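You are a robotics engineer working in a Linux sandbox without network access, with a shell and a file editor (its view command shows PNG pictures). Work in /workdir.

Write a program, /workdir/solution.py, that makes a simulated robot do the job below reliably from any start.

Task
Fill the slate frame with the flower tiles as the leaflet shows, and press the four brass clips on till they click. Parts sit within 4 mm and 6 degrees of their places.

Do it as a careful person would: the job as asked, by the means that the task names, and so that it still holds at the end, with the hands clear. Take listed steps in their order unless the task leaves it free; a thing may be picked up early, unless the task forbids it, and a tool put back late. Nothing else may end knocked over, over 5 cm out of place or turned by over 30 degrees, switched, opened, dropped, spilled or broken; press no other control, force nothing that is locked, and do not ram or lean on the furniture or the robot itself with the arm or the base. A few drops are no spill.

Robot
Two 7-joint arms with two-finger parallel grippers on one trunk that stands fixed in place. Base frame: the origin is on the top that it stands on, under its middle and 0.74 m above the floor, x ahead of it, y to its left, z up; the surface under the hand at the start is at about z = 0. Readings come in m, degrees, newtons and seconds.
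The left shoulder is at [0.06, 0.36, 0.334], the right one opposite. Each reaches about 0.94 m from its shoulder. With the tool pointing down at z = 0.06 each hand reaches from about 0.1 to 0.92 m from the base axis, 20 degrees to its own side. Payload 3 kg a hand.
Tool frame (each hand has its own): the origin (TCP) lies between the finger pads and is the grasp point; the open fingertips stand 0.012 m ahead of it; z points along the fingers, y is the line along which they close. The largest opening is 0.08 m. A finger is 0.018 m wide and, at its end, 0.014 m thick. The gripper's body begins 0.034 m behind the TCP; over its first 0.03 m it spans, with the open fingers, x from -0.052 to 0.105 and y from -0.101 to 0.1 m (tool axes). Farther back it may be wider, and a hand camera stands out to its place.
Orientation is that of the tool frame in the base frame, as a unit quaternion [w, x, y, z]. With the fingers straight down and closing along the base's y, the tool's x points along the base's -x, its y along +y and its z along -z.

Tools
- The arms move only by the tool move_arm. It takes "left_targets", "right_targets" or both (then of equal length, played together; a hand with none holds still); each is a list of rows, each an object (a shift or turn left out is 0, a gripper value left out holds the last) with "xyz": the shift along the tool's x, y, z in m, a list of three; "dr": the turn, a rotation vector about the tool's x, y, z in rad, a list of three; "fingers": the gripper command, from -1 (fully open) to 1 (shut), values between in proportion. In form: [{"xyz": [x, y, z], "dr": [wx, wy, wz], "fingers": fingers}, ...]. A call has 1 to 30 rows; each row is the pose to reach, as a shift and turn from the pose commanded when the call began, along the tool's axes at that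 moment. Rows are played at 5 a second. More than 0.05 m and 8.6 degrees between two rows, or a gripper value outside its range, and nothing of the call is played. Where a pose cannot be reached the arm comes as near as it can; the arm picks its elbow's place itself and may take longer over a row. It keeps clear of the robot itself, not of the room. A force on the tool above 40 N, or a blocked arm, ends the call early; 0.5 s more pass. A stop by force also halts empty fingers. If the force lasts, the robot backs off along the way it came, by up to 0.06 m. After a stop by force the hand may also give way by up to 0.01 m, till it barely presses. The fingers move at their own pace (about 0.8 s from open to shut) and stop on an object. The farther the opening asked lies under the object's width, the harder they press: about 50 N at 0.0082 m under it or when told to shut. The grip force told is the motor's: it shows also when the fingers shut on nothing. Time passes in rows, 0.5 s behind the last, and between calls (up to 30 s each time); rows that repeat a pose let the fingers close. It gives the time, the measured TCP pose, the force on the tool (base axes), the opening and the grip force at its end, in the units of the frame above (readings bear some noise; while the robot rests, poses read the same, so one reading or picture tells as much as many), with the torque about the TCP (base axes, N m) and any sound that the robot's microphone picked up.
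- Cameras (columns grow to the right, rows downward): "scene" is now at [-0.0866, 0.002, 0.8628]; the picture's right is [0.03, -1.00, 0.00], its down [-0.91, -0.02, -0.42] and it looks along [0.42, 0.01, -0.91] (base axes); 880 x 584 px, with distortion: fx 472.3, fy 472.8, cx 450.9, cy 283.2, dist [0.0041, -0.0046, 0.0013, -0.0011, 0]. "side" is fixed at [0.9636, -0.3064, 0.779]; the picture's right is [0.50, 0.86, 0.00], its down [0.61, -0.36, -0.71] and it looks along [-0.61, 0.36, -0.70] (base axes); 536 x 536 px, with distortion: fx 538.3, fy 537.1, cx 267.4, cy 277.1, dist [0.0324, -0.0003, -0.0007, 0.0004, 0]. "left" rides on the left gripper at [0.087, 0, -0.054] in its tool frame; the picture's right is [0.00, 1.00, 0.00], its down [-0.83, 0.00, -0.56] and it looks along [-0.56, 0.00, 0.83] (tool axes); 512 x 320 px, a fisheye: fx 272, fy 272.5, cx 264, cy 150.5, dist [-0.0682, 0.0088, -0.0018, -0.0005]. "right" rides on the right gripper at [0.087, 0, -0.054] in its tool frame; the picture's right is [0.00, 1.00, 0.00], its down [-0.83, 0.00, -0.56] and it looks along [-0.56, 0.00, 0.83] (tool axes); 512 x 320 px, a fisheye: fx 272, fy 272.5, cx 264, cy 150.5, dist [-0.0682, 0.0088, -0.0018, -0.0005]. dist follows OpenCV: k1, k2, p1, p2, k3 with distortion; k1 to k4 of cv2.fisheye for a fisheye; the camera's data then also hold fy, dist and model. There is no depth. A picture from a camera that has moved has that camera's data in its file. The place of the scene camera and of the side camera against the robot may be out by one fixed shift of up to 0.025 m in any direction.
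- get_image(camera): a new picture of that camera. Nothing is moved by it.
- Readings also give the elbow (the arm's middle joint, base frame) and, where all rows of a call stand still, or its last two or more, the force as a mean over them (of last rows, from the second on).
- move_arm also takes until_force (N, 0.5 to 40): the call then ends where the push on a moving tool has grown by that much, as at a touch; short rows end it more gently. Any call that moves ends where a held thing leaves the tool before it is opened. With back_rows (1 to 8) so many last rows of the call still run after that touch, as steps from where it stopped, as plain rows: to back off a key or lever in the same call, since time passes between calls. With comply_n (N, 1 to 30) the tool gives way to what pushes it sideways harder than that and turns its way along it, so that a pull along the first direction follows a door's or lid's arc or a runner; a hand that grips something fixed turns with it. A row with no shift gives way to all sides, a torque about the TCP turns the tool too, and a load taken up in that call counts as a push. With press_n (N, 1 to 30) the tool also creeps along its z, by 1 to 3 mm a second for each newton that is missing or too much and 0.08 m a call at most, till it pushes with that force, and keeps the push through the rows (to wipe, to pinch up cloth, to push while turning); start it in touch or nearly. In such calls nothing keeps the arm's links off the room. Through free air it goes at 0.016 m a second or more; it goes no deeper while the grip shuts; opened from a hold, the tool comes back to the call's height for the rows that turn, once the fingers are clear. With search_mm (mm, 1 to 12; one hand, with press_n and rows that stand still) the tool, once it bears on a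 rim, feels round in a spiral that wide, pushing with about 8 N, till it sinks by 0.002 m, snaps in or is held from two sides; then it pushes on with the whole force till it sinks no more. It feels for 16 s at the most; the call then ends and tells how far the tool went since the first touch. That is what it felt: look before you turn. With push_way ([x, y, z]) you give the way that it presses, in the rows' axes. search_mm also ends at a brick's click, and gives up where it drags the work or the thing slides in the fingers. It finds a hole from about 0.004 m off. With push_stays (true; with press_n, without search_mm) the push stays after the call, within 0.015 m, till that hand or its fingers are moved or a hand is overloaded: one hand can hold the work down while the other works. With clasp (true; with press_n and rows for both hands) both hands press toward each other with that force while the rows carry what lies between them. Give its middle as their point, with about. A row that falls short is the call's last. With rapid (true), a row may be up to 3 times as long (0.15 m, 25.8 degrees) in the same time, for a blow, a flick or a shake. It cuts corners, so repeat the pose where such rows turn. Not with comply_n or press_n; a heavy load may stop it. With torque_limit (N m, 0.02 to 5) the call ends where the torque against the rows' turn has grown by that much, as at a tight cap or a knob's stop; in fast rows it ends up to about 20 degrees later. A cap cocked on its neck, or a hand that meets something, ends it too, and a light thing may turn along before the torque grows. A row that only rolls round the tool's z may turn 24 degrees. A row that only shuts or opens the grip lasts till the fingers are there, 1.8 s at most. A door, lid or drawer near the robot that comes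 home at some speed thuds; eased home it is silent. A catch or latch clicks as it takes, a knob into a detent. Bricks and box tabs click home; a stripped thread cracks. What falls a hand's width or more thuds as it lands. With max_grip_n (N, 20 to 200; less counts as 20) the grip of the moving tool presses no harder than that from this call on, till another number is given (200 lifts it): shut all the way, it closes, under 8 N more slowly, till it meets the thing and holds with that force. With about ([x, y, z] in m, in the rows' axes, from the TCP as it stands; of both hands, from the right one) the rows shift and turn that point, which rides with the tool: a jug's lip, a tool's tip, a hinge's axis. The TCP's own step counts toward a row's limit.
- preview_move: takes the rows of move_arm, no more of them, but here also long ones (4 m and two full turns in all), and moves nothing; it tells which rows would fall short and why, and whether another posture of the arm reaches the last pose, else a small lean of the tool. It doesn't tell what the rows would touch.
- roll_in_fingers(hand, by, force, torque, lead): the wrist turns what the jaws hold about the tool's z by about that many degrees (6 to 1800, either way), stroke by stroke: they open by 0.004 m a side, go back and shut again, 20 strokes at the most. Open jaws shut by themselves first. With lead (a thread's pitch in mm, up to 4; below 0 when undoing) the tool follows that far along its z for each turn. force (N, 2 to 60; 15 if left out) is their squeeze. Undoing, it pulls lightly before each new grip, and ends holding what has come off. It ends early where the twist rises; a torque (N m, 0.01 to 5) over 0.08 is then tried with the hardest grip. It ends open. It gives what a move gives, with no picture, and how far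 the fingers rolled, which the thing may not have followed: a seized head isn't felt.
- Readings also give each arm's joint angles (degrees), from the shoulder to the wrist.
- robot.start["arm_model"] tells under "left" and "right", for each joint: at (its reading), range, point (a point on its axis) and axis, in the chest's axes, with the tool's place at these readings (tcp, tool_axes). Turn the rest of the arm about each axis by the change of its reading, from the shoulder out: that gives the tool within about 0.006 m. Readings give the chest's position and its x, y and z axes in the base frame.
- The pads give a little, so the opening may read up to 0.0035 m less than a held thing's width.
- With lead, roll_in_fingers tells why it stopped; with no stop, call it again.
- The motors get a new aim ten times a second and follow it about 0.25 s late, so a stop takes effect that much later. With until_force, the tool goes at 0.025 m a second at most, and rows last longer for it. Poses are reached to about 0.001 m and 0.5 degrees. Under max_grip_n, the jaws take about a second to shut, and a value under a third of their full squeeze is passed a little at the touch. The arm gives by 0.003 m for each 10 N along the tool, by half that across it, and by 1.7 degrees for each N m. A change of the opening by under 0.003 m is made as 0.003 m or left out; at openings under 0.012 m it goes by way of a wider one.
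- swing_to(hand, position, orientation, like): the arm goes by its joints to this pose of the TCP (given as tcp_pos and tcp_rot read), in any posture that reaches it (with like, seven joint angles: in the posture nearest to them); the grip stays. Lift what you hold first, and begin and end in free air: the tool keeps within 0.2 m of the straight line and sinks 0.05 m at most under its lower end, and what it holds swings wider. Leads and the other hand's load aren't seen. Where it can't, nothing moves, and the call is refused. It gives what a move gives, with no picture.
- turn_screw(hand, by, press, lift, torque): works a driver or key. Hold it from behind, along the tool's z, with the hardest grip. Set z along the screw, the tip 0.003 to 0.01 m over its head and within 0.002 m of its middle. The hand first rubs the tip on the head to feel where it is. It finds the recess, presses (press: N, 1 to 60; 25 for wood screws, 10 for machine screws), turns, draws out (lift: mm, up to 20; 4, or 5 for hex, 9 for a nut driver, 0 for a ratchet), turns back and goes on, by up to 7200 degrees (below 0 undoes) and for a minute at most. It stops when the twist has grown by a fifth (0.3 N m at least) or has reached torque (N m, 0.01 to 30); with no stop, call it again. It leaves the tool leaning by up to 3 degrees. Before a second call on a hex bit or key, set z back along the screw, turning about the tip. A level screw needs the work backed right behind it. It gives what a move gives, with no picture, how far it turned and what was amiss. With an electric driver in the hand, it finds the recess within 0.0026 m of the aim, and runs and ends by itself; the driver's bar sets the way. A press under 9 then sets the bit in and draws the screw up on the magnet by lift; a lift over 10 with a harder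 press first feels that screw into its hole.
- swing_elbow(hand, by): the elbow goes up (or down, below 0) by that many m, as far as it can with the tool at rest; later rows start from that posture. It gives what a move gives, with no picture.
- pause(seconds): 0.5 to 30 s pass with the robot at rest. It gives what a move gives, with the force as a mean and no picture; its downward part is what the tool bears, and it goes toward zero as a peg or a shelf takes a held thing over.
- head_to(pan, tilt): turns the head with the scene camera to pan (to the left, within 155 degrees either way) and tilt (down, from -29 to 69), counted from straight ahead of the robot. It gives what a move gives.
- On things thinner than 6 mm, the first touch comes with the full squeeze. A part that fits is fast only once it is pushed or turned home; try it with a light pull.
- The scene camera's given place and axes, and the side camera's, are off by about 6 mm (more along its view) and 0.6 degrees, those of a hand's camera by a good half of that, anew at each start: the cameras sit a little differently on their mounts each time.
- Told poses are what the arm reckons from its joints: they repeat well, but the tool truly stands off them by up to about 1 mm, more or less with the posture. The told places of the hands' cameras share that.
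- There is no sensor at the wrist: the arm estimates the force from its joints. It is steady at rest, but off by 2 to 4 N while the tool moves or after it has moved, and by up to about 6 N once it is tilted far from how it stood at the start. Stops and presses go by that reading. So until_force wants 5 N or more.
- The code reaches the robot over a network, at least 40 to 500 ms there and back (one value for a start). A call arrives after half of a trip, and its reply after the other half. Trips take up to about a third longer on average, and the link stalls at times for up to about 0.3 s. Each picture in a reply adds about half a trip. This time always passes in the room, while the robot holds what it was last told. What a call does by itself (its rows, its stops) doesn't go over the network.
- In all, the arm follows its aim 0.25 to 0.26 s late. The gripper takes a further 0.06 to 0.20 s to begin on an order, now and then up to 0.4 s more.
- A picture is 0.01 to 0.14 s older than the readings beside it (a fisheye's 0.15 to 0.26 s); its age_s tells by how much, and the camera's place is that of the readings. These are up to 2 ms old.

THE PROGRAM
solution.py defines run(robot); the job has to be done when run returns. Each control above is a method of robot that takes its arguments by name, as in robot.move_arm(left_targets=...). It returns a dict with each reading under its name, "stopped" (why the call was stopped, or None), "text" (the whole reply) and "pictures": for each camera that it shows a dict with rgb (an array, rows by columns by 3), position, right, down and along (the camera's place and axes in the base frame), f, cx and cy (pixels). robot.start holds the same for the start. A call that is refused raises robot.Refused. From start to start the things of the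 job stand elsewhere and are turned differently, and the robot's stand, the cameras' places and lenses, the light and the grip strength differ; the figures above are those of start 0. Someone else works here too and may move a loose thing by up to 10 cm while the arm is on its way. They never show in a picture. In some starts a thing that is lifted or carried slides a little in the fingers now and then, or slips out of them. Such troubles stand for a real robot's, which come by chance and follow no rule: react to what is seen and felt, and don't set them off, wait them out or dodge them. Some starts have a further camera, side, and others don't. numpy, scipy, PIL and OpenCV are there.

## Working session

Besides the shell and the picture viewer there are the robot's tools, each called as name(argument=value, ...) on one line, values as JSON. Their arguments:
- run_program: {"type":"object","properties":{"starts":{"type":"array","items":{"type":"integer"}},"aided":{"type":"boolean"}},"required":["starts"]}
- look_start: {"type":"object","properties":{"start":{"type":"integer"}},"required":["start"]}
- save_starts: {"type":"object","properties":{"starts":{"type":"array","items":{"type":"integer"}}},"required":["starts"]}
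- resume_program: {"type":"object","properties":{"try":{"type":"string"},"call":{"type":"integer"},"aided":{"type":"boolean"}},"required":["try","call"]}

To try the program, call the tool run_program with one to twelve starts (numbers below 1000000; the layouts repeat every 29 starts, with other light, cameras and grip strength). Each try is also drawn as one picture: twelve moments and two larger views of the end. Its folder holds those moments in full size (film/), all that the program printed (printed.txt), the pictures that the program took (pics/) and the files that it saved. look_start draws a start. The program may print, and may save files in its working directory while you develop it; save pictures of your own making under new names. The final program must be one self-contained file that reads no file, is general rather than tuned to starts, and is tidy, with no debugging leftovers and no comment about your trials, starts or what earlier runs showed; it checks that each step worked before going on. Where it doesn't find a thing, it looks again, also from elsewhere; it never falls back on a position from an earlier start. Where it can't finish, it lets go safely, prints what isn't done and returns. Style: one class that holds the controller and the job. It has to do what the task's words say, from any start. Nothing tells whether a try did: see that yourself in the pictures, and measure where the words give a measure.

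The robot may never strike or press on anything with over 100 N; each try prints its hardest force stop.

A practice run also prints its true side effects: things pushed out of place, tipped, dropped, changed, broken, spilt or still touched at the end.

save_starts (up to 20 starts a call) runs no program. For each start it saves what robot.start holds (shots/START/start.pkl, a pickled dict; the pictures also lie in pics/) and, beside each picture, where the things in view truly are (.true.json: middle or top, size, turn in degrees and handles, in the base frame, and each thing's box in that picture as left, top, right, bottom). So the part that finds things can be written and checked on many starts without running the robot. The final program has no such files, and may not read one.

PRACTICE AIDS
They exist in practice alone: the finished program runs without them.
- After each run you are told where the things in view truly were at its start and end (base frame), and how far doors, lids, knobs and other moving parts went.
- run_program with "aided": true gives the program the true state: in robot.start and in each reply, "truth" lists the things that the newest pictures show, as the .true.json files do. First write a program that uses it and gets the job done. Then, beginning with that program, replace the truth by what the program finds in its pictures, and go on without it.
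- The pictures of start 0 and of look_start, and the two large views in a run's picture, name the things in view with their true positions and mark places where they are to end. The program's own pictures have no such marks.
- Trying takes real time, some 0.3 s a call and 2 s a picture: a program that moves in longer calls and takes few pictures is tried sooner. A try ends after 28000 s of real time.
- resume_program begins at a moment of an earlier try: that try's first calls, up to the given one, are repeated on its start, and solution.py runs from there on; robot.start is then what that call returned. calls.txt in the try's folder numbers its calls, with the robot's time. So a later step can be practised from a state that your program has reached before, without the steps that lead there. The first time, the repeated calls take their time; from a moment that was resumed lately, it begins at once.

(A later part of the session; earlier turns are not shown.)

```bash
cd /workdir && cat src/a_head.py src/b_vision.py
```

```text
"""Fill the slate frame with the eight flower tiles and press the four brass clips on.

Poses are 4 x 4 matrices in the base frame. A part's own origin lies on its underside: under the
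knob of a tile, under the middle of a clip or of the frame. Lengths are in metres.
"""
from collections import Counter, defaultdict
from contextlib import suppress
from itertools import islice, product
from types import SimpleNamespace

import cv2
import numpy as np
from numpy.linalg import inv as inverse
from scipy.spatial.distance import cdist
from scipy.spatial.transform import Rotation

HANDS = ("left", "right")

# The leaflet's view from above: where the joints between the tiles meet, in the frame's axes.
TOP_NODES = [(-.112, .056), (-.063, .056), (.008, .056), (.050, .056), (.112, .056)]
MID_NODES = [(-.112, -.009), (-.049, .008), (-.006, -.008), (.063, .007), (.112, -.002)]
LOW_NODES = [(-.112, -.056), (-.064, -.056), (.011, -.056), (.049, -.056), (.112, -.056)]
ROWS = ((("red", "teal", "orange", "purple"), MID_NODES, TOP_NODES),
        (("green", "yellow", "blue", "pink"), LOW_NODES, MID_NODES))
CELLS = {name: np.array([low[i], low[i + 1], top[i + 1], top[i]])
         for names, low, top in ROWS for i, name in enumerate(names)}
TILE_ORDER = ("teal", "red", "purple", "orange", "yellow", "green", "pink", "blue")
PINS = np.array([(-.056, .064), (.056, .064), (-.056, -.064), (.056, -.064)])
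CLIPS = tuple(f"clip {number}" for number in range(1, len(PINS) + 1))
# Dark flecks of the slate's floor, which tell the frame's two ends apart.
FLECKS = .001 * np.array([(-9, 30), (85, -1), (-28, -27), (-84, 16), (-11, 10), (-28, -10),
                          (-68, 9), (4, 0), (33, 15), (28, 0), (76, 30), (-25, 8)])

FRAME_HALF, RECESS_HALF = np.array([.134, .080]), np.array([.112, .056])
FLOOR, RIM, PIN_TOP, PIN_RADIUS, FRICTION_RADIUS = .016, .024, .033, .003, .085
TILE_PLAY, TILE_THICK, TILE_HEIGHT = .00045, .008, .032
KNOB_RADIUS, FLOWER_RADIUS = .009, .014
BRIM_RADIUS, BRIM_THICK, HAT_RADIUS, CLIP_HEIGHT = .015, .003, .008, .016

# The corners of each part's outer wall as (outward, up), and the edge points to take per side.
SECTIONS = {"frame": (np.array([(0, 0), (0, RIM - .0004), (-.0004, RIM)]), 44),
            "pin": (np.array([(0, RIM), (0, PIN_TOP - .0014), (-.001, PIN_TOP)]), 1),
            "tile": (np.array([(-.002, 0), (0, .002), (0, TILE_THICK - .001), (-.001, TILE_THICK)]), 24),
            "clip": (np.array([(0, 0), (0, BRIM_THICK), (HAT_RADIUS - BRIM_RADIUS, CLIP_HEIGHT - .001),
                               (HAT_RADIUS - BRIM_RADIUS - .001, CLIP_HEIGHT)]), 2)}
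# Discs as (radius, height) that make up what stands on a part.
GRIPS = {"frame": [],
         "tile": [(KNOB_RADIUS, z) for z in (.008, .012, .016, .020)]
         + [(FLOWER_RADIUS, z) for z in (.023, .027, .031)],
         "clip": [(HAT_RADIUS, z) for z in (.004, .008, .012, CLIP_HEIGHT)]}

# Each surface's log(R/G), log(G/B) less the wood's, from washed out by glare to full.
TINTS = {"wood": ((-.02, -.08), (.04, .07)), "grey": ((-.16, -.28), (-.13, -.23)),
         "red": ((.45, -.24), (.72, -.20)), "pink": ((.02, -.26), (.20, -.20)),
         "orange": ((.30, .03), (.47, .42)), "yellow": ((.04, .24), (.14, .62)),
         "teal": ((-.60, -.27), (-1.03, -.25)), "green": ((-.30, -.11), (-.42, -.05)),
         "blue": ((-.35, -.48), (-.57, -.62)), "purple": ((.03, -.55), (.15, -.73))}
TINTS["clip"], USUAL_WOOD = TINTS["yellow"], np.array([.22, .33])

# The board reaches at least BOARD_DEPTH from the leaflet's foot toward the robot.
BOARD_TOP, BOARD_DEPTH, MAP_HEIGHT = .012, .345, .02
# The hands keep in front of a plane that leans back less than the leaflet does, or above its top.
LEAFLET_SLOPE, LEAFLET_TOP = .42, .29
SURFACES = (0., BOARD_TOP, BOARD_TOP + FLOOR, BOARD_TOP + RIM)
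# Nearer than this to an arm's foot, neither hand can work upright.
ELBOW_ROOM = .195
# The camera post as capsules (end, end, radius).
POST = (((0, 0, 0), (0, 0, .03), .052), ((0, 0, .085), (.048, 0, .085), .03), ((0, 0, .1), (-.087, 0, .86), .025))

# A clip that has fallen may be cocked on the board's edge or on the frame, lie on its side or stand
# on its head: its tilt, the height of its origin over the board, and in how many directions to try that.
CLIP_RESTS = ((36, -.003, 12), (24, RIM + .006, 8), (117, .0145, 18), (117, RIM + .0145, 18),
              (180, CLIP_HEIGHT, 1), (180, RIM + CLIP_HEIGHT, 1))

FULL_OPENING, SHUT, FINGER_TIP = .080, .001, .012
# How the parts are taken: the grasp point's height, the width in the grip, the openings to approach
# and to let go, and the leans and the room with which they are set down. A toppled clip is set down
# with the tool leaning far, so that it falls upright.
TILE_GRIP = SimpleNamespace(height=.024, widths=(.016, .032), approach=.044, release=.036, leans=(-24, 52), room=.025)
CLIP_GRIP = SimpleNamespace(height=.0165, widths=(.012, .019), approach=.029, release=.025, leans=(-24, 52), room=.025)
TOPPLED_GRIP = SimpleNamespace(height=.004, widths=(.012, .033), approach=.042, release=.04, leans=(48, 48), room=.12)
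# The tool's headings and its leans, these in groups with the best first.
YAWS = range(0, 360, 15)
LEANS = ((0, 12, -12), (24, -24), (36, -36, 44), (50, 55, 58, 61, 64, 67, 70))
RIGHTING_LEANS = (-12, -18, -24)
HOVER, CARRY_HEIGHT, TOUCH = .065, .072, 9
# So many goes at a part before the next ones get their turn, and so many at any step in all.
GOES_IN_A_ROW, GOES_IN_ALL = 7, 21
SWELL, NOISE, GRAZE, ARM_ERROR = .6, 1.2, .3, .0004
UP = np.array([0., 0., 1.])


# ---------------------------------------------------------------------------------- geometry

def turn(vector):
    """The rotation matrix of a rotation vector."""
    return cv2.Rodrigues(np.asarray(vector, float))[0]


def pose(position=(0, 0, 0), rotation=None):
    result = np.eye(4)
    result[:3, 3] = position
    if rotation is not None:
        result[:3, :3] = rotation
    return result


def level(position, yaw=0.):
    """An upright pose, turned by yaw degrees."""
    return pose(position, turn(UP * np.radians(yaw)))


def pointing(yaw, lean=0.):
    """The tool's axes: fingers down, camera facing yaw, fingertips leaning toward the camera."""
    return turn(UP * np.radians(yaw)) @ turn([0, np.radians(lean), 0]) @ np.diag([-1., 1., -1.])


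def lookouts(y, ahead=0.):
    """Tool poses from which a hand's camera looks straight down on the board."""
    return [pose((x + ahead, y, .3), pointing(0, 32)) for x in (.37, .41)]


def spun(start, way):
    """A pose turned about its own z till its x points as nearly as it can along a way."""
    x, y, _ = way @ start[:3, :3]
    return start @ level((0, 0, 0), np.degrees(np.arctan2(y, x)))


def raised(start, height):
    return pose(UP * height) @ start


def backed(tool, distance):
    return tool @ pose(-UP * distance)


def apply(transform, points):
    return np.asarray(points) @ transform[:3, :3].T + transform[:3, 3]


def nudged(start, step):
    """A pose after a shift and a turn (six numbers) in its own axes."""
    return start @ pose(step[:3], turn(step[3:]))


def difference(start, end):
    """The six numbers that nudge start to end."""
    change = inverse(start) @ end
    return np.r_[change[:3, 3], Rotation.from_matrix(change[:3, :3]).as_rotvec()]


def yaw_of(transform):
    return np.degrees(np.arctan2(transform[1, 0], transform[0, 0]))


def heading(tool):
    """The yaw that a hand's camera faces."""
    return np.degrees(np.arctan2(-tool[0, 1], tool[1, 1]))


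def tilt_of(transform):
    return np.degrees(np.arccos(np.clip(transform[2, 2], -1, 1)))


def is_flat(place):
    return tilt_of(place) < .01


def apart(a, b):
    """The horizontal distance between two poses."""
    return np.linalg.norm(a[:2, 3] - b[:2, 3])


def side_normals(polygon):
    """The outward normals of a counter-clockwise polygon's sides."""
    sides = np.roll(polygon, -1, 0) - polygon
    return np.c_[sides[:, 1], -sides[:, 0]] / np.linalg.norm(sides, axis=1)[:, None]


def shrunk(polygon, by):
    normals = side_normals(polygon)
    levels = (normals * polygon).sum(1) - by
    return np.array([np.linalg.solve(normals[[i - 1, i]], levels[[i - 1, i]])
                     for i in range(len(polygon))])


def outside(polygon, points):
    """How far points lie outside a convex polygon; below zero inside."""
    normals = side_normals(polygon)
    return (np.asarray(points)[..., :2] @ normals.T - (normals * polygon).sum(1)).max(-1)


def rectangle(half):
    return half * np.array([(-1, -1), (1, -1), (1, 1), (-1, 1)])


def circle(radius, count):
    angles = np.arange(count) * 2 * np.pi / count
    return radius * np.c_[np.cos(angles), np.sin(angles)]


def at_height(points, z):
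    return np.c_[points, np.full(len(points), z)]


def centroid(polygon):
    moments = cv2.moments(polygon.astype(np.float32))
    return np.array([moments["m10"], moments["m01"]]) / moments["m00"]


def segment_distance(points, start, end):
    way = np.subtract(end, start)
    share = np.clip((points - start) @ way / (way @ way), 0, 1)
    return np.linalg.norm(points - start - share[:, None] * way, axis=1)


def dragged(frame, pin, shift):
    """The frame's pose after one of its pins is pulled a short way; the frame trails behind the pin."""
    lever = frame[:2, :2] @ pin
    angle = np.linalg.det([lever, shift]) / (lever @ lever + FRICTION_RADIUS ** 2)
    return level([*(frame[:2, 3] + lever + shift), BOARD_TOP], yaw_of(frame) + np.degrees(angle)) @ pose([*-pin, 0])


def kind_of(name):
    return name.split()[0]


def grip_of(name, place=pose()):
    return TILE_GRIP if name in CELLS else CLIP_GRIP if tilt_of(place) < 90 else TOPPLED_GRIP


def grasp(name, place, yaw, lean):
    """The tool's pose on a part. Yaw and lean count from the part's axes, or from level ones if it has toppled.

    A toppled clip, and a part at which the tool leans far, are taken with the tips of the fingers.
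    """
    grip = grip_of(name, place)
    middle = place @ pose(UP * grip.height)
    if grip is TOPPLED_GRIP:
        middle = level(middle[:3, 3], heading(place))
    return backed(middle @ pose(rotation=pointing(yaw, lean)), .006 * (lean > 40 or grip is TOPPLED_GRIP))


def body_of(kind):
    """The corners of a part's body, without a tile's knob or the frame's pins."""
    thick = {"frame": RIM, "clip": BRIM_THICK}.get(kind, TILE_THICK)
    return np.vstack([at_height(OUTLINES[kind], z) for z in (0, thick)]
                     + [at_height(circle(HAT_RADIUS, 12), CLIP_HEIGHT)] * (kind == "clip"))


def lifted(tool, load=()):
    """Where a tool goes to have its fingers and the balls of its load above everything on the board."""
    tool = backed(tool, .04 * np.hypot(*tool[:2, 2]))
    lowest = min([tool[2, 3] - TILE_GRIP.height] + [apply(tool, ball[:3])[2] - ball[3] for ball in load])
    return raised(tool, max(0., CARRY_HEIGHT - lowest))


# Till the leaflet has been seen, the hands keep as near as if it stood here.
SAFE_BOUND = level((.52, 0, 0))
KNOBS = {name: centroid(cell) for name, cell in CELLS.items()}
OUTLINES = {name: shrunk(cell, TILE_PLAY) - KNOBS[name] for name, cell in CELLS.items()}
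OUTLINES["frame"] = rectangle(FRAME_HALF)
OUTLINES["clip"] = circle(BRIM_RADIUS, 24)


# ---------------------------------------------------------------------------------- pictures

def camera_pose(picture):
    left, _, right = np.linalg.svd(np.array([picture[key] for key in ("right", "down", "along")]).T)
    return pose(picture["position"], left @ right)


def make_view(hand, picture, told_mount, mount_error, opening):
    """A hand camera's picture with its corrected pose and a mask of what the gripper covers."""
    told = camera_pose(picture)
    rgb = picture["rgb"].astype(np.float32)
    view = SimpleNamespace(
        hand=hand, rgb=rgb, camera=nudged(told, mount_error),
        tool=told @ inverse(told_mount), focal=np.array([picture["f"], picture["fy"]]),
        centre=np.array([picture["cx"], picture["cy"]]), lens=np.r_[picture["dist"][::-1], 1.])
    view.covered = gripper_mask(view, opening)
    return view


def project(view, points, camera=None):
    """The pixels at which the fisheye shows points."""
    camera = view.camera if camera is None else camera
    local = (points - camera[:3, 3]) @ camera[:3, :3]
    radius = np.hypot(local[..., 0], local[..., 1]) + 1e-12
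    angle = np.minimum(np.arctan2(radius, local[..., 2]), 1.5)
    scale = angle * np.polyval(view.lens, angle ** 2) / radius
    return local[..., :2] * scale[..., None] * view.focal + view.centre


def slant(view, place):
    """The tangent of the angle between the plumb line and the line of sight to a place."""
    return apart(view.camera, place) / (view.camera[2, 3] - place[2, 3])


def sample(image, pixels, method=cv2.INTER_LINEAR, beyond=0):
    pixels = pixels.astype(np.float32)
    return cv2.remap(image, pixels[..., 0], pixels[..., 1], method, borderValue=beyond)


def is_covered(view, pixels):
    found = sample(view.covered, pixels.reshape(-1, 1, 2) if pixels.ndim < 3 else pixels,
                   cv2.INTER_NEAREST, beyond=1)
    return found.reshape(pixels.shape[:-1]) > 0


def gripper_mask(view, opening, margin=.003):
    mask = np.zeros(view.rgb.shape[:2], np.uint8)
    for side in (-1, 1):
        for back, front, half, thick in ((-.008, FINGER_TIP, .009, .014), (-.034, -.008, .011, .028)):
            block = [(x, side * (opening / 2 + y), z) for x in (-half - margin, half + margin)
                     for y in np.linspace(-margin, thick + margin, 4)
                     for z in np.linspace(back - margin, front + margin, 4)]
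            pixels = project(view, apply(view.tool, block)).astype(np.int32)
            cv2.fillConvexPoly(mask, cv2.convexHull(pixels), 1)
    across = np.linspace(-.11, .11, 21)
    body = [(.022, y, -.031) for y in across] + [(.022, y, -.08) for y in across[::-1]]
    cv2.fillPoly(mask, [project(view, apply(view.tool, body)).astype(np.int32)], 1)
    rows, columns = np.indices(mask.shape)
    mask[np.hypot(*((np.dstack([columns, rows]) - view.centre) / view.focal).T).T > .97] = 1
    mask[:3] = mask[-3:] = mask[:, :3] = mask[:, -3:] = 1
    return mask


def chroma(logs):
    return np.stack([logs[..., 0] - logs[..., 1], logs[..., 1] - logs[..., 2]], -1)


# ---------------------------------------------------------------------------------- exact poses

def prism_contour(corners, section, count, eye, glazed=False, hemmed=()):
    """Points on an upright prism's outline as seen from eye, their normals, and how vague they are.

    The normals point outward where the eye is above them. Of hemmed sides only the top edge shows.
    A glazed wall that is seen flatly mirrors its surroundings, so that the edge may show anywhere on it.
    """
    normals = side_normals(corners)
    ahead = ((eye[:2] - corners) * normals).sum(1)
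    outermost = section[np.arctan2(section[:, 0] - ahead[:, None], np.abs(eye[2] - section[:, 1])).argmax(1)]
    mirrors = (ahead > 0) & (ahead < GRAZE * eye[2]) & glazed
    outermost[mirrors] = section[1:3].mean(0)
    vague = mirrors * ahead / eye[2] * TILE_THICK / 2
    outermost[list(hemmed)], vague[list(hemmed)] = section[-2], 0
    shares = .07 + .86 * (np.arange(count)[:, None] + .5) / count
    points = [at_height(a + (b - a) * shares + normal * out, z)
              for a, b, normal, (out, z) in zip(corners, np.roll(corners, -1, 0), normals, outermost)]
    normals = normals * np.sign(eye[2] - outermost[:, 1:])
    return np.vstack(points), at_height(np.repeat(normals, count, 0), 0.), np.repeat(vague, count)


def contour(name, eye, hemmed):
    """Like prism_contour for a whole part; also tells which points belong to the frame's pins."""
    prisms = [prism_contour(OUTLINES[name], *SECTIONS.get(name, SECTIONS["tile"]), eye, name in CELLS, hemmed)]
    if name == "frame":
        prisms += [prism_contour(circle(PIN_RADIUS, 12) + pin, *SECTIONS["pin"], eye) for pin in PINS]
    points, normals, vague = (np.concatenate(column) for column in zip(*prisms))
    return points, normals, vague, np.arange(len(points)) >= len(prisms[0][0])


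def behind_grip(name, place, points, eye):
    """Which points a tile's knob and flower, or a clip's hat, hide from the eye."""
    points, eye = apply(inverse(place), points), apply(inverse(place), eye)
    hidden = np.zeros(len(points), bool)
    for radius, z in GRIPS.get(name, GRIPS["tile"]):
        share = (z - points[:, 2]) / (eye[2] - points[:, 2])
        crossing = points[:, :2] + share[:, None] * (eye[:2] - points[:, :2])
        hidden |= (share > -1e-6) & (np.linalg.norm(crossing, axis=1) < radius + .0015)
    return hidden


def hidden_by(parts, points, eye):
    """Which points are hidden by tiles and clips, given as pairs of name and pose."""
    hidden = np.zeros(len(points), bool)
    for name, place in parts:
        local, local_eye = apply(inverse(place), points), apply(inverse(place), eye)
        for z in (0., BRIM_THICK if name == "clip" else TILE_THICK):
            share = (z - local[:, 2]) / (local_eye[2] - local[:, 2])
            crossing = local + share[:, None] * (local_eye - local)
            hidden |= (z - local[:, 2] > .0025) & (outside(OUTLINES[name], crossing) < .002)
        hidden |= behind_grip(name, place, points, eye)
    return hidden


def frame_contrast(profiles, on_pin):
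    """The contrast along colour profiles that run from the slate to wood, or from a pin to the slate."""
    red, green, blue = np.moveaxis((profiles + 12) ** 2, 2, 0)
    bright = red + green
    slate = np.median(np.where(on_pin, bright[:, -1] / blue[:, -1], bright[:, 0] / blue[:, 0]))
    warmth = (bright - .9 * slate * blue) / bright.mean(1)[:, None]
    warmth[on_pin] *= -(bright.mean(1)[:, None] / bright)[on_pin] ** .8
    return (warmth[:, 4:] - warmth[:, :-4]) / .12


def part_contrast(profiles, name):
    """The contrast along colour profiles that run out of a part, and how well it suits the part's edge.

    Inside an edge lies the part's own colour, and outside that colour doesn't come back, as it
    does behind a glint.
    """
    tint = chroma(np.log(profiles + 12))
    within = tint[:, :tint.shape[1] // 2 - 2].reshape(-1, 2)
    purest = np.argsort(np.linalg.norm(within - USUAL_WOOD - TINTS[name][1], axis=1))[:len(within) // 2]
    foreign = np.linalg.norm(tint - np.median(within[purest], 0), axis=2)
    beyond = np.minimum.accumulate(foreign[:, ::-1], 1)[:, ::-1]
    inner, outer = foreign[:, :-4], foreign[:, 4:]
    suits = (outer > inner) / (1 + (inner / .6) ** 2) * ((beyond[:, 4:] + .02) / (outer + .02)) ** 2
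    return np.linalg.norm(tint[:, 4:] - tint[:, :-4], axis=2) / .05, suits


def find_edges(view, name, place, camera, reach, others, hemmed):
    """Where the picture shows the part's edges, within reach (pixels) of where they're expected."""
    eye = camera[:3, 3]
    local, normals, vague, on_pin = contour(name, apply(inverse(place), eye), hemmed)
    points = apply(place, local)
    pixels = project(view, points, camera)
    seen = ~(is_covered(view, pixels) | hidden_by(others, points, eye) | (on_pin & (reach > 5)))
    if name in CELLS or np.linalg.norm((place - view.tool)[:3, 3]) < TILE_HEIGHT:
        seen &= ~behind_grip(name, place, points, eye)
    if not seen.any():
        return None
    along = project(view, apply(place, local + 1e-4 * np.cross(UP, normals)), camera) - pixels
    along /= np.linalg.norm(along, axis=1)[:, None]
    across = np.c_[-along[:, 1], along[:, 0]]
    offsets = np.arange(-reach - 2, reach + 2.1, .5)
    lines = pixels[seen, None] + offsets[:, None] * across[seen, None]
    profiles = np.maximum(sum(sample(view.rgb, lines + shift * along[seen, None], cv2.INTER_CUBIC)
                              for shift in (-1, 0, 1)) / 3, 0)
    if name == "frame":
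        contrast = frame_contrast(profiles, on_pin[seen])
        suits = np.ones_like(contrast)
    else:
        contrast, suits = part_contrast(profiles, name)
    before, peak, after, offsets = contrast[:, :-2], contrast[:, 1:-1], contrast[:, 2:], offsets[3:-3]
    is_peak = (peak > 1) & (peak >= before) & (peak >= after)
    score = is_peak * peak * suits[:, 1:-1] * np.exp(-.5 * (offsets / reach) ** 2)
    shifts = offsets + .25 * (before - after) / np.minimum(before - 2 * peak + after, -1e-6)
    shift, sharp = shifts[np.arange(len(score)), score.argmax(1)], score.max(1) > 0
    found = np.flatnonzero(seen)[sharp]
    vague = vague[found] * view.focal[0] / np.linalg.norm(points[found] - eye, axis=1)
    return SimpleNamespace(view=view, expected=(seen & ~on_pin).sum(), local=local[found], across=across[found],
                           on_pin=on_pin[found], noise=np.hypot(1, 3 * vague),
                           pixels=pixels[found] + shift[sharp, None] * across[found])


def fit(views, name, guess, spread, reaches=(6, 3, 2, 2), others=(), hemmed=(), pivot=None, mount_spread=(0,) * 6):
    """The pose that lays a part's edges on those in the pictures.

    It may differ from the guess by about spread: shifts and turns in the axes of the pivot, or in
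    the part's own. Fitted along are the swell of outlines by blur, the arm's small error in each of
    several views, and with a mount_spread the camera's place on the hand. The result also tells
    which share of the expected edge points was met (support).
    """
    spread = np.r_[spread, mount_spread, SWELL, SWELL * (name == "frame"),
                   np.full(3 * len(views), ARM_ERROR * (len(views) > 1))]
    free = np.flatnonzero(spread)
    step, support, edges = np.zeros(len(spread)), 0., {}
    pivot = guess if pivot is None else pivot
    offset = inverse(pivot) @ guess

    def posed(trial):
        return nudged(pivot, trial[:6]) @ offset

    def camera(trial, i):
        return pose(trial[14 + 3 * i:17 + 3 * i]) @ nudged(views[i].camera, trial[6:12])

    def misfit(trial):
        place = posed(trial)
        return np.concatenate([
            (((project(e.view, apply(place, e.local), camera(trial, i)) - e.pixels) * e.across).sum(1)
             + trial[12 + e.on_pin]) / e.noise for i, e in edges.items()])

    for reach in reaches:
        edges = {i: find_edges(view, name, posed(step), camera(step, i), reach, others, hemmed)
                 for i, view in enumerate(views)}
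        edges = {i: e for i, e in edges.items() if e}
        if sum(len(e.local) for e in edges.values()) < 6:
            support = 0.
            break
        for _ in range(4):
            errors = misfit(step)
            slopes = np.array([misfit(step + 1e-3 * unit) - errors for unit in np.diag(spread)[free]]).T / 1e-3
            weights = 1 / (1 + (errors / max(.6, reach / 5)) ** 2) / NOISE ** 2
            normal = slopes.T @ (slopes * weights[:, None]) + np.eye(len(free))
            step[free] -= spread[free] * np.linalg.solve(
                normal, slopes.T @ (weights * errors) + step[free] / spread[free])
        met = (np.abs(misfit(step)) < 1.2) & ~np.concatenate([e.on_pin for e in edges.values()])
        support = met.sum() / max(sum(e.expected for e in edges.values()), 1)
    return SimpleNamespace(pose=posed(step), mount=step[6:12], support=support, edges=edges, step=step)
```

```bash
cd /workdir && cat src/bb_find.py src/c_arm.py src/d_control.py
```

```text
# ---------------------------------------------------------------------------------- finding parts

def top_view(view, size=560):
    """The picture laid flat on the plane of the tiles' tops, out to 50 degrees from the plumb line."""
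    eye = view.camera[:3, 3]
    step = 2.4 * (eye[2] - MAP_HEIGHT) / size
    places = eye[:2] + step * (np.dstack(np.indices((size, size))) - size / 2)
    pixels = project(view, np.dstack([places, np.full((size, size), MAP_HEIGHT)]))
    seen = ~is_covered(view, pixels) & (np.linalg.norm(places - eye[:2], axis=2) < step * (size / 2 - 2))
    logs = np.log(sample(cv2.GaussianBlur(view.rgb, (0, 0), .8), pixels) + 12)
    return SimpleNamespace(eye=eye, step=step, places=places, seen=seen, tint=chroma(logs), shade=logs.mean(2))


def wood_tint(flat):
    """The tint of the board, which fills most of what lies under the camera."""
    near = flat.seen & (np.linalg.norm(flat.places - flat.eye[:2], axis=2) < .4 * flat.eye[2])
    tints = flat.tint[near]
    return np.median(tints[tints.sum(1) > np.percentile(tints.sum(1), 80) - .2], 0)


def surfaces(flat, wood):
    """A mask for each surface in a top view."""
    tints = flat.tint[flat.seen] - wood
    nearest = np.full(flat.seen.shape, -1)
    nearest[flat.seen] = np.argmin([segment_distance(tints, *np.float32(ends)) for ends in TINTS.values()], 0)
    masks = {name: nearest == list(TINTS.values()).index(ends) for name, ends in TINTS.items()}
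    bright = flat.shade - np.median(flat.shade[masks["wood"]] if masks["wood"].any() else flat.shade)
    masks["frame"], masks["paper"] = masks["grey"] & (bright < -.3), masks["grey"] & (bright > -.15)
    return masks


def morph(flat, mask, operation, width):
    size = 2 * int(width / flat.step / 2) + 1
    disc = cv2.getStructuringElement(cv2.MORPH_ELLIPSE, (size, size))
    return cv2.morphologyEx(mask.astype(np.uint8), operation, disc)


def resting_ways(name):
    """The ways in which a part may lie: rotations, heights of its origin, and how unusual each is."""
    if name == "clip":
        rests = [((0, 0), z, .02 * abs(z - BOARD_TOP)) for z in SURFACES]
        rests += [(np.radians(tilt) * way, BOARD_TOP + z, .0005)
                  for tilt, z, count in CLIP_RESTS for way in circle(1, count)]
    elif name == "frame":
        rests = [((0, 0), BOARD_TOP, 0.)] + [(.13 * way, BOARD_TOP, .001) for way in circle(1, 4)]
    else:
        rests = [((0, 0), z, .02 * abs(z - BOARD_TOP)) for z in SURFACES]
        rests += [(tilt * way, z, .002 * tilt) for tilt, z in ((.18, .007), (.36, .011)) for way in circle(1, 12)]
    yaws = {"clip": [0], "frame": range(0, 180, 2)}.get(name, range(0, 360, 5))
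    return [np.array(column) for column in zip(*(
        (turn([*tilt, 0]) @ turn(UP * np.radians(yaw)), z, odd) for tilt, z, odd in rests for yaw in yaws))]


def likely_poses(name, flat, rim, sure):
    """Poses, best first and with their misfits, that explain how far a blob's rim reaches each way."""
    rotations, heights, odd = RESTS[name if name in RESTS else "tile"]
    ways = circle(1, 36)
    reach = rim @ ways.T
    valid = reach[sure].max(0, initial=-9) > reach.max(0) - flat.step / 2
    valid &= reach[~sure].max(0, initial=-9) < reach.max(0) - flat.step / 2
    if valid.sum() < 20:
        return []
    ways, reach, eye = ways[valid], reach.max(0)[valid], flat.eye
    scale = ((eye[2] - heights) / (eye[2] - MAP_HEIGHT))[:, None]
    origins = eye[:2] + ((rim.min(0) + rim.max(0)) / 2 - eye[:2]) * scale
    turned = body_of(name) @ rotations.transpose(0, 2, 1)
    solver = np.linalg.pinv(ways)
    for _ in range(3):
        shrink = (eye[2] - MAP_HEIGHT) / (eye[2] - heights[:, None] - turned[..., 2])
        shadow = eye[:2] + (turned[..., :2] + origins[:, None] - eye[:2]) * shrink[..., None]
        errors = reach + flat.step / 2 - (shadow @ ways.T).max(1)
        origins = origins + errors @ solver.T * scale
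    errors -= np.clip(np.median(errors, 1), -flat.step, flat.step)[:, None]
    misfits = np.abs(errors).mean(1) + odd
    poses = []
    for i in np.argsort(misfits)[:200]:
        place = pose([*origins[i], heights[i]], rotations[i])
        if all(np.linalg.norm(difference(place, other)[3:]) > .5 for other, _ in poses):
            poses.append((place, misfits[i]))
    return poses[:4]


def sightings(flat, masks, name):
    """Where a top view seems to show a part: for each blob its likely poses, best blob first."""
    area = cv2.contourArea(OUTLINES[name].astype(np.float32))
    mask = morph(flat, masks[name], cv2.MORPH_OPEN, .009 if name == "frame" else .004)
    versions = [mask, morph(flat, mask, cv2.MORPH_CLOSE, .04 if name == "frame" else .012)]
    unsure = morph(flat, ~flat.seen, cv2.MORPH_DILATE, 5 * flat.step) > 0
    found = []
    for version in versions:
        for outline in cv2.findContours(version, cv2.RETR_EXTERNAL, cv2.CHAIN_APPROX_NONE)[0]:
            if .45 < cv2.contourArea(cv2.convexHull(outline)) * flat.step ** 2 / area < 2.2:
                columns, rows = outline[:, 0].T
                found.append(likely_poses(name, flat, flat.places[rows, columns], ~unsure[rows, columns]))
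    distinct = []
    for poses in sorted(filter(None, found), key=lambda poses: poses[0][1]):
        if all(apart(poses[0][0], other[0][0]) > .02 for other in distinct):
            distinct.append(poses)
    return distinct


def leaflet_foot(flat, masks):
    """How far ahead the leaflet's foot is at each place where a top view shows it."""
    paper = morph(flat, morph(flat, masks["paper"], cv2.MORPH_CLOSE, .02), cv2.MORPH_OPEN, .035)
    paper &= flat.places[..., 0] > flat.eye[0] + .1
    nearest = flat.places[paper.argmax(0)[paper.any(0)], 0, 0]
    return flat.eye[0] + (nearest - flat.eye[0]) * flat.eye[2] / (flat.eye[2] - MAP_HEIGHT)


def fleck_contrast(view, frame):
    """How much darker the frame's floor is at its flecks than it would be the other way round."""
    spots = np.array([FLECKS, -FLECKS]).reshape(-1, 1, 2)
    shades = []
    for radii in ((.001, .002, .0025), (.0045, .0055, .0065)):
        points = spots + np.vstack([circle(radius, 16) for radius in radii])
        pixels = project(view, apply(frame, np.dstack([points, np.full(points.shape[:2], FLOOR)])))
        shades.append(np.log(sample(view.rgb, pixels).mean(2) + 1).mean(1))
    darker = np.clip(shades[1] - shades[0], -.03, .03) * ~is_covered(view, pixels).any(1)
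    return darker[:len(FLECKS)].sum() - darker[len(FLECKS):].sum()


RESTS = {name: resting_ways(name) for name in ("frame", "tile", "clip")}


# ---------------------------------------------------------------------------------- the arms

def make_arm(model, chest):
    axes = np.array(model["axis"])
    return SimpleNamespace(rest=np.radians(model["at"]), limits=np.radians(model["range"]),
                           points=np.array(model["point"]) + chest,
                           axes=axes / np.linalg.norm(axes, axis=1)[:, None],
                           tool=pose(np.array(model["tcp"]) + chest, np.array(model["tool_axes"]).T))


def forward(arm, angles):
    """The tool's pose, and a point and the direction of each joint's axis."""
    rotation, shift, points, axes = np.eye(3), np.zeros(3), [], []
    for point, axis, change in zip(arm.points, arm.axes, angles - arm.rest):
        points.append(rotation @ point + shift)
        axes.append(rotation @ axis)
        rotation = rotation @ turn(axis * change)
        shift = points[-1] - rotation @ point
    return pose(shift, rotation) @ arm.tool, np.array(points), np.array(axes)


def plain_posture(arm, target):
    """Joint angles with the arm bent in the upright plane through a tool pose, and the tool rolled like it."""
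    way = target[:2, 3] - arm.points[0, :2]
    angles = np.radians([0., 10, 0, 130, 0, 40, 0])
    angles[0] = np.arctan2(way[1], way[0]) * arm.axes[0, 2]
    roll = np.radians(yaw_of(inverse(forward(arm, angles)[0]) @ target)) * (arm.axes[6] @ arm.tool[:3, 2])
    middle = arm.limits[6].mean()
    angles[6] = (roll - middle + np.pi) % (2 * np.pi) - np.pi + middle
    return angles


def posture(arm, target, near=None):
    """Joint angles that reach a tool pose, or None: near some given ones, or else with the arm little twisted."""
    angles, twists = (plain_posture(arm, target), [2, 4]) if near is None else (near, [])
    for _ in range(25):
        tool, points, axes = forward(arm, angles)
        error = np.r_[target[:3, 3] - tool[:3, 3],
                      .3 * cv2.Rodrigues(target[:3, :3] @ tool[:3, :3].T)[0].ravel()]
        left, values, right = np.linalg.svd(np.vstack([np.cross(axes, tool[:3, 3] - points).T, .3 * axes.T]))
        step = right[:6].T @ (values / (values ** 2 + 1e-5) * (error @ left))
        idle = right[6]
        step -= idle * (idle[twists] @ (angles + step)[twists]) / (idle[twists] @ idle[twists] + .02)
        if np.linalg.norm(error) < 3e-4 and np.abs(step).max() < .02:
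            return angles if joint_room(arm, angles) > .03 else None
        angles = angles + step * min(1, .4 / np.abs(step).max())
    return None


def joint_room(arm, angles):
    return min((angles - arm.limits[:, 0]).min(), (arm.limits[:, 1] - angles).min())


def links(arm, angles):
    """The tool's pose and the arm's links as capsules (end, end, radius), from the wrist inward."""
    tool, points, axes = forward(arm, angles)
    shoulder, elbow, wrist = points[0], points[3], points[4]
    return tool, [(*apply(tool, [(0, 0, -.11), (0, 0, -.24)]), .055), (wrist, points[6], .06),
                  (elbow, wrist, .075), (elbow - .06 * axes[3], elbow + .06 * axes[3], .065),
                  (shoulder, elbow, .07), (shoulder - .065 * axes[1], shoulder + .065 * axes[1], .062),
                  *foot_of(arm)]


def foot_of(arm):
    foot = arm.points[0] * [1, 1, 0]
    return [(foot, foot + .25 * UP, .06), (foot, foot + .03 * UP, .07)]


def other_hand(hand):
    return HANDS[1 - HANDS.index(hand)]


def gripper_blocks(opening):
    """The gripper as boxes (least corner, greatest corner) in the tool's axes; the fingers come last."""
    half = opening / 2
    blocks = [((-.023, -.103, -.06), (.023, .103, -.034)), ((-.032, -.107, -.125), (.032, .107, -.06)),
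              ((-.054, -.019, -.084), (0, .019, -.043)), ((0, -.017, -.105), (.116, .017, -.048))]
    for side in (-1, 1):
        for x, thick, back, front in ((.011, .026, -.034, -.014), (.009, .019, -.014, 0), (.009, .014, 0, FINGER_TIP)):
            near, far = sorted((side * half, side * (half + thick)))
            blocks.append(((-x, near, back), (x, far, front)))
    return np.array(blocks)


def balls(start, end, radius, spacing=.02):
    """A capsule as rows of x, y, z and radius."""
    count = int(np.linalg.norm(np.subtract(end, start)) / spacing) + 2
    return np.c_[np.linspace(start, end, count), np.full(count, radius)]


def part_balls(name, place):
    """A part as rows of x, y, z and radius."""
    if name == "clip":
        local = np.array([(0, 0, .008, .011), (0, 0, -.003, BRIM_RADIUS)])
    elif name == "frame":
        rim = at_height(rectangle(FRAME_HALF - .006), RIM - .006)
        local = np.vstack([balls(rim[i - 1], rim[i], .007, .008) for i in range(4)]
                          + [(*pin, PIN_TOP - .003, .004) for pin in PINS])
    else:
        rim = at_height(shrunk(OUTLINES[name], .004), .004)
        local = np.vstack([balls(rim[i - 1], rim[i], .005, .01) for i in range(4)]
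                          + [(0, 0, TILE_HEIGHT - .011, FLOWER_RADIUS)])
    return np.c_[apply(place, local[:, :3]), local[:, 3]]


def block_distance(blocks, points):
    """Each point's distance from the nearest of some boxes."""
    beyond = np.maximum(blocks[:, :1] - points, points - blocks[:, 1:])
    return np.linalg.norm(np.maximum(beyond, 0), axis=2).min(0)


class Setback(Exception):
    """A step didn't work; the job looks again and tries anew."""


class TileFitter:
    """Drives the two arms and does the job."""

    def __init__(self, robot):
        self.robot = robot
        self.readings = dict(robot.start)
        chest = np.array(robot.start["chest position"])
        self.arms = {hand: make_arm(robot.start["arm_model"][hand], chest) for hand in HANDS}
        self.told_mounts = {hand: inverse(self.tool(hand)) @ camera_pose(robot.start["pictures"][hand])
                            for hand in HANDS}
        self.mount_errors = {hand: np.zeros(6) for hand in HANDS}
        self.aims = {hand: self.tool(hand) for hand in HANDS}
        self.woods = {}
        self.leaflet = SAFE_BOUND
        self.parts = {}
        self.fitted = []
        self.load = None
        self.failed = defaultdict(list)
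        self.frame_axis = np.zeros(3)
        self.extra_room = 0.
        self.drags = 0
        self.goes = Counter()
        self.ready = self.in_doubt = False

    # ------------------------------------------------------------------------------ readings

    def tool(self, hand):
        w, x, y, z = self.readings[hand + "_tcp_rot"]
        return pose(self.readings[hand + "_tcp_pos"], Rotation.from_quat([x, y, z, w]).as_matrix())

    def angles(self, hand):
        return np.radians(self.readings[hand + "_joint angles"])

    def opening(self, hand):
        return self.readings[hand + "_grip_width"]

    def is_squeezing(self, hand):
        return self.readings[hand + "_grasp_force"] > 5

    def look(self, hand):
        picture = self.robot.get_image(camera=hand)["pictures"][hand]
        return make_view(hand, picture, self.told_mounts[hand], self.mount_errors[hand], self.opening(hand))

    # ------------------------------------------------------------------------------ moves

    def play(self, hand, rows, **options):
        reply = self.robot.move_arm(**{hand + "_targets": rows}, **options)
        self.readings.update(reply)
        if self.load and reply.get("heard") in ("snap", "click"):
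            self.load.clicked = True
        if reply["stopped"] or "press_n" in options:
            self.aims[hand] = self.tool(hand)
        return reply

    def move(self, hand, target, pace=.02, **options):
        """A short straight move, pace metres a row."""
        step, self.aims[hand] = difference(self.aims[hand], target), target
        count = int(np.clip(np.ceil(max(np.linalg.norm(step[:3]) / pace, np.linalg.norm(step[3:]) / .1)), 1, 30))
        rows = [{"xyz": list(step[:3] * i / count), "dr": list(step[3:] * i / count)}
                for i in range(1, count + 1)]
        return self.play(hand, rows, **options)

    def set_fingers(self, hand, opening):
        self.play(hand, [{"fingers": max(-1., 1 - 2 * opening / FULL_OPENING)}] * 3)

    def swing_leg(self, hand, target, angles):
        """Go to a pose by the joints; tell whether the robot took the way."""
        x, y, z, w = Rotation.from_matrix(target[:3, :3]).as_quat()
        try:
            self.readings.update(self.robot.swing_to(hand=hand, position=list(target[:3, 3]),
                                                     orientation=[w, x, y, z], like=list(np.degrees(angles))))
        except self.robot.Refused:
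            return False
        return True

    def swing(self, hand, target, angles, splits=5):
        """Like swing_leg, in legs so straight that the robot doesn't choose a way of its own."""
        middle = (self.angles(hand) + angles) / 2
        halfway = forward(self.arms[hand], middle)[0]
        bulge = np.linalg.norm((halfway - (self.tool(hand) + target) / 2)[:3, 3])
        if bulge > .13 or not self.swing_leg(hand, target, angles):
            if np.abs(angles - middle).max() > .12:
                return (splits > 0 and self.swing(hand, halfway, middle, splits - 1)
                        and self.swing(hand, target, angles, splits - 1))
            if not self.can_reach(hand, target, straight=True):
                return False
            self.move(hand, target)
        self.aims[hand] = target
        if np.linalg.norm(self.tool(hand)[:3, 3] - target[:3, 3]) > .004:
            self.aims[hand] = self.tool(hand)
            self.check_grip()
            raise Setback("the arm was stopped on its way")
        return True

    # ------------------------------------------------------------------------------ room to move

    def obstacles(self, hand, without=(), other_angles=None):
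        """The post, the other arm and the parts as balls."""
        other = other_hand(hand)
        tool, capsules = links(self.arms[other], self.angles(other) if other_angles is None else other_angles)
        capsules += [(*apply(tool, [(x, -.07, -.07), (x, .07, -.07)]), .06) for x in (0, .06)]
        return np.vstack([balls(start, end, radius + .045) for start, end, radius in capsules]
                         + [balls(*capsule) for capsule in [*POST, *foot_of(self.arms[hand])]]
                         + [part_balls(kind_of(name), place) for name, place in self.parts.items()
                            if name not in without])

    def from_feet(self, points):
        """How far points are from the foot of the nearer arm."""
        return cdist(points[:, :2], [arm.points[0, :2] for arm in self.arms.values()]).min(1)

    def load_balls(self, hand):
        """What a hand holds, as balls in the tool's axes."""
        return part_balls(kind_of(self.load.name), self.load.held) if self.load and self.load.hand == hand else ()

    def clearance(self, hand, angles, obstacles, opening, load=()):
        """How near the arm, and the balls of a load in the tool's axes, come to anything."""
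        tool, capsules = links(self.arms[hand], angles)
        centres, radii = obstacles[:, :3], obstacles[:, 3]
        blocks = gripper_blocks(opening)
        local = apply(inverse(tool), centres)
        gaps = [(block_distance(blocks, local) - radii).min()]
        gaps += [(segment_distance(centres, start, end) - radii).min() - radius
                 for start, end, radius in capsules[:2]]
        far = np.linalg.norm(centres[:, :2] - self.arms[hand].points[0, :2], axis=1) > .1
        gaps += [(segment_distance(centres[far], start, end) - radii[far]).min() - radius
                 for start, end, radius in capsules[2:4]]
        corners = apply(tool, np.array([list(product(*block.T)) for block in blocks]))
        gaps.append(corners[:-6, :, 2].min() - BOARD_TOP)
        rounded = [np.c_[corners.reshape(-1, 3), np.zeros(8 * len(blocks))], balls(*capsules[0], 1.)]
        if len(load):
            gaps.append((cdist(load[:, :3], local) - load[:, 3:] - radii).min())
            rounded.append(np.c_[apply(tool, load[:, :3]), load[:, 3]])
        rounded = np.vstack(rounded)
        x, _, z = apply(inverse(self.leaflet), rounded[:, :3]).T
        before = (LEAFLET_SLOPE * z - x) / np.hypot(1, LEAFLET_SLOPE)
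        gaps.append((np.maximum(before, z - LEAFLET_TOP) - rounded[:, 3]).min())
        return min(gaps)

    def detours(self, hand, start, target):
        """Ways between two tool poses, the shortest first: the rise at the start, the stops, the descent at the end."""
        foot = self.arms[hand].points[0] * [1, 1, 0]
        yield 0, [], 0
        for rise in (.025, .06, .12):
            yield from ((rise, [], 0), (0, [], rise), (rise, [], rise))
        for y, rise in product((0., .5 * foot[1]), (0., .06, .14)):
            for yaw in np.unique([heading(start), heading(target)]):
                yield rise, [pose((.38, y, .22), pointing(yaw))], rise
        for radius, rise in product((.36, .43, .3), (.03, .1, .2)):
            stops = []
            for end in (start, target):
                way = (end[:3, 3] - foot) * [1, 1, 0]
                stops.append(pose(foot + radius * way / np.linalg.norm(way) + UP * (end[2, 3] + rise),
                                  pointing(heading(end))))
            yield from ((0, stops[:1], 0), (0, stops[1:], 0), (0, stops, 0),
                        (rise, stops, 0), (0, stops, rise), (rise, stops, rise))

    def clear_ways(self, hand, target):
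        """Ways to a tool pose that keep clear of everything known, each a list of poses with their postures."""
        arm, opening, obstacles = self.arms[hand], self.opening(hand), self.obstacles(hand)
        start, load = self.tool(hand), self.load_balls(hand)

        def room(angles):
            return self.clearance(hand, angles, obstacles, opening, load)

        def is_clear(angles):
            spot = forward(arm, angles)[0][:3, 3]
            needed = min(.015, *(at_ends + .1 * np.maximum(np.linalg.norm(ends - spot, axis=1) - .04, 0)))
            return spot[2] > floor and room(angles) >= needed

        first, last = self.angles(hand), posture(arm, target)
        if last is None:
            return
        ends = np.array([start[:3, 3], target[:3, 3]])
        floor = np.clip(CARRY_HEIGHT + TILE_GRIP.height, *(ends[:, 2].min() - [.06, .012]))
        at_ends = np.array([min(.7 * room(first), room(first) - .001), .7 * room(last)])
        for keep, (rise, stops, descent) in product((True, False), self.detours(hand, start, target)):
            stops = ([(raised(start, rise), first)] * (rise > 0) + [(stop, None) for stop in stops]
                     + [(raised(target, descent), last)] * (descent > 0))
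            legs = [(stop, posture(arm, stop, near if keep else None)) for stop, near in stops] + [(target, last)]
            postures = [first] + [angles for _, angles in legs]
            if any(angles is None for angles in postures):
                continue
            way = [angles for a, b in zip(postures, postures[1:])
                   for angles in np.linspace(a, b, int(np.abs(b - a)[:4].max() / .04 + np.abs(b - a).max() / .2) + 3)]
            if all(map(is_clear, way)):
                yield legs

    def travel(self, hand, target):
        """Swing the arm to a tool pose by the first clear way that the robot takes."""
        for refused in (0, 1, 2, 4, 7, 11):
            way = next(islice(self.clear_ways(hand, target), refused, None), None)
            if way is None:
                break
            if all(self.swing(hand, *leg) for leg in way):
                return
        raise Setback("no clear way was found")

    def can_reach(self, hand, target, straight=False):
        """Whether the robot itself finds a clear posture for a tool pose, or a straight way there."""
        step = difference(self.aims[hand], target)
        text = self.robot.preview_move(**{hand + "_targets": [{"xyz": list(step[:3]), "dr": list(step[3:])}]})["text"]
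        return "every row is in reach" in text or not straight and "another posture of the arm reaches" in text

    def lift(self, hand):
        self.move(hand, lifted(self.aims[hand], self.load_balls(hand)), .008)

    def parking(self, hand):
        """A pose out to the side, where the arm's shoulder is turned edge on to the frame."""
        foot = self.arms[hand].points[0] * [1, 1, 0]
        yaw = 130 * np.sign(foot[1])
        return pose(apply(level(foot, yaw), [.41, 0, .26]), pointing(yaw))

    def park(self, hand):
        if np.linalg.norm(difference(self.tool(hand), self.parking(hand))) > .05:
            self.travel(hand, self.parking(hand))
```

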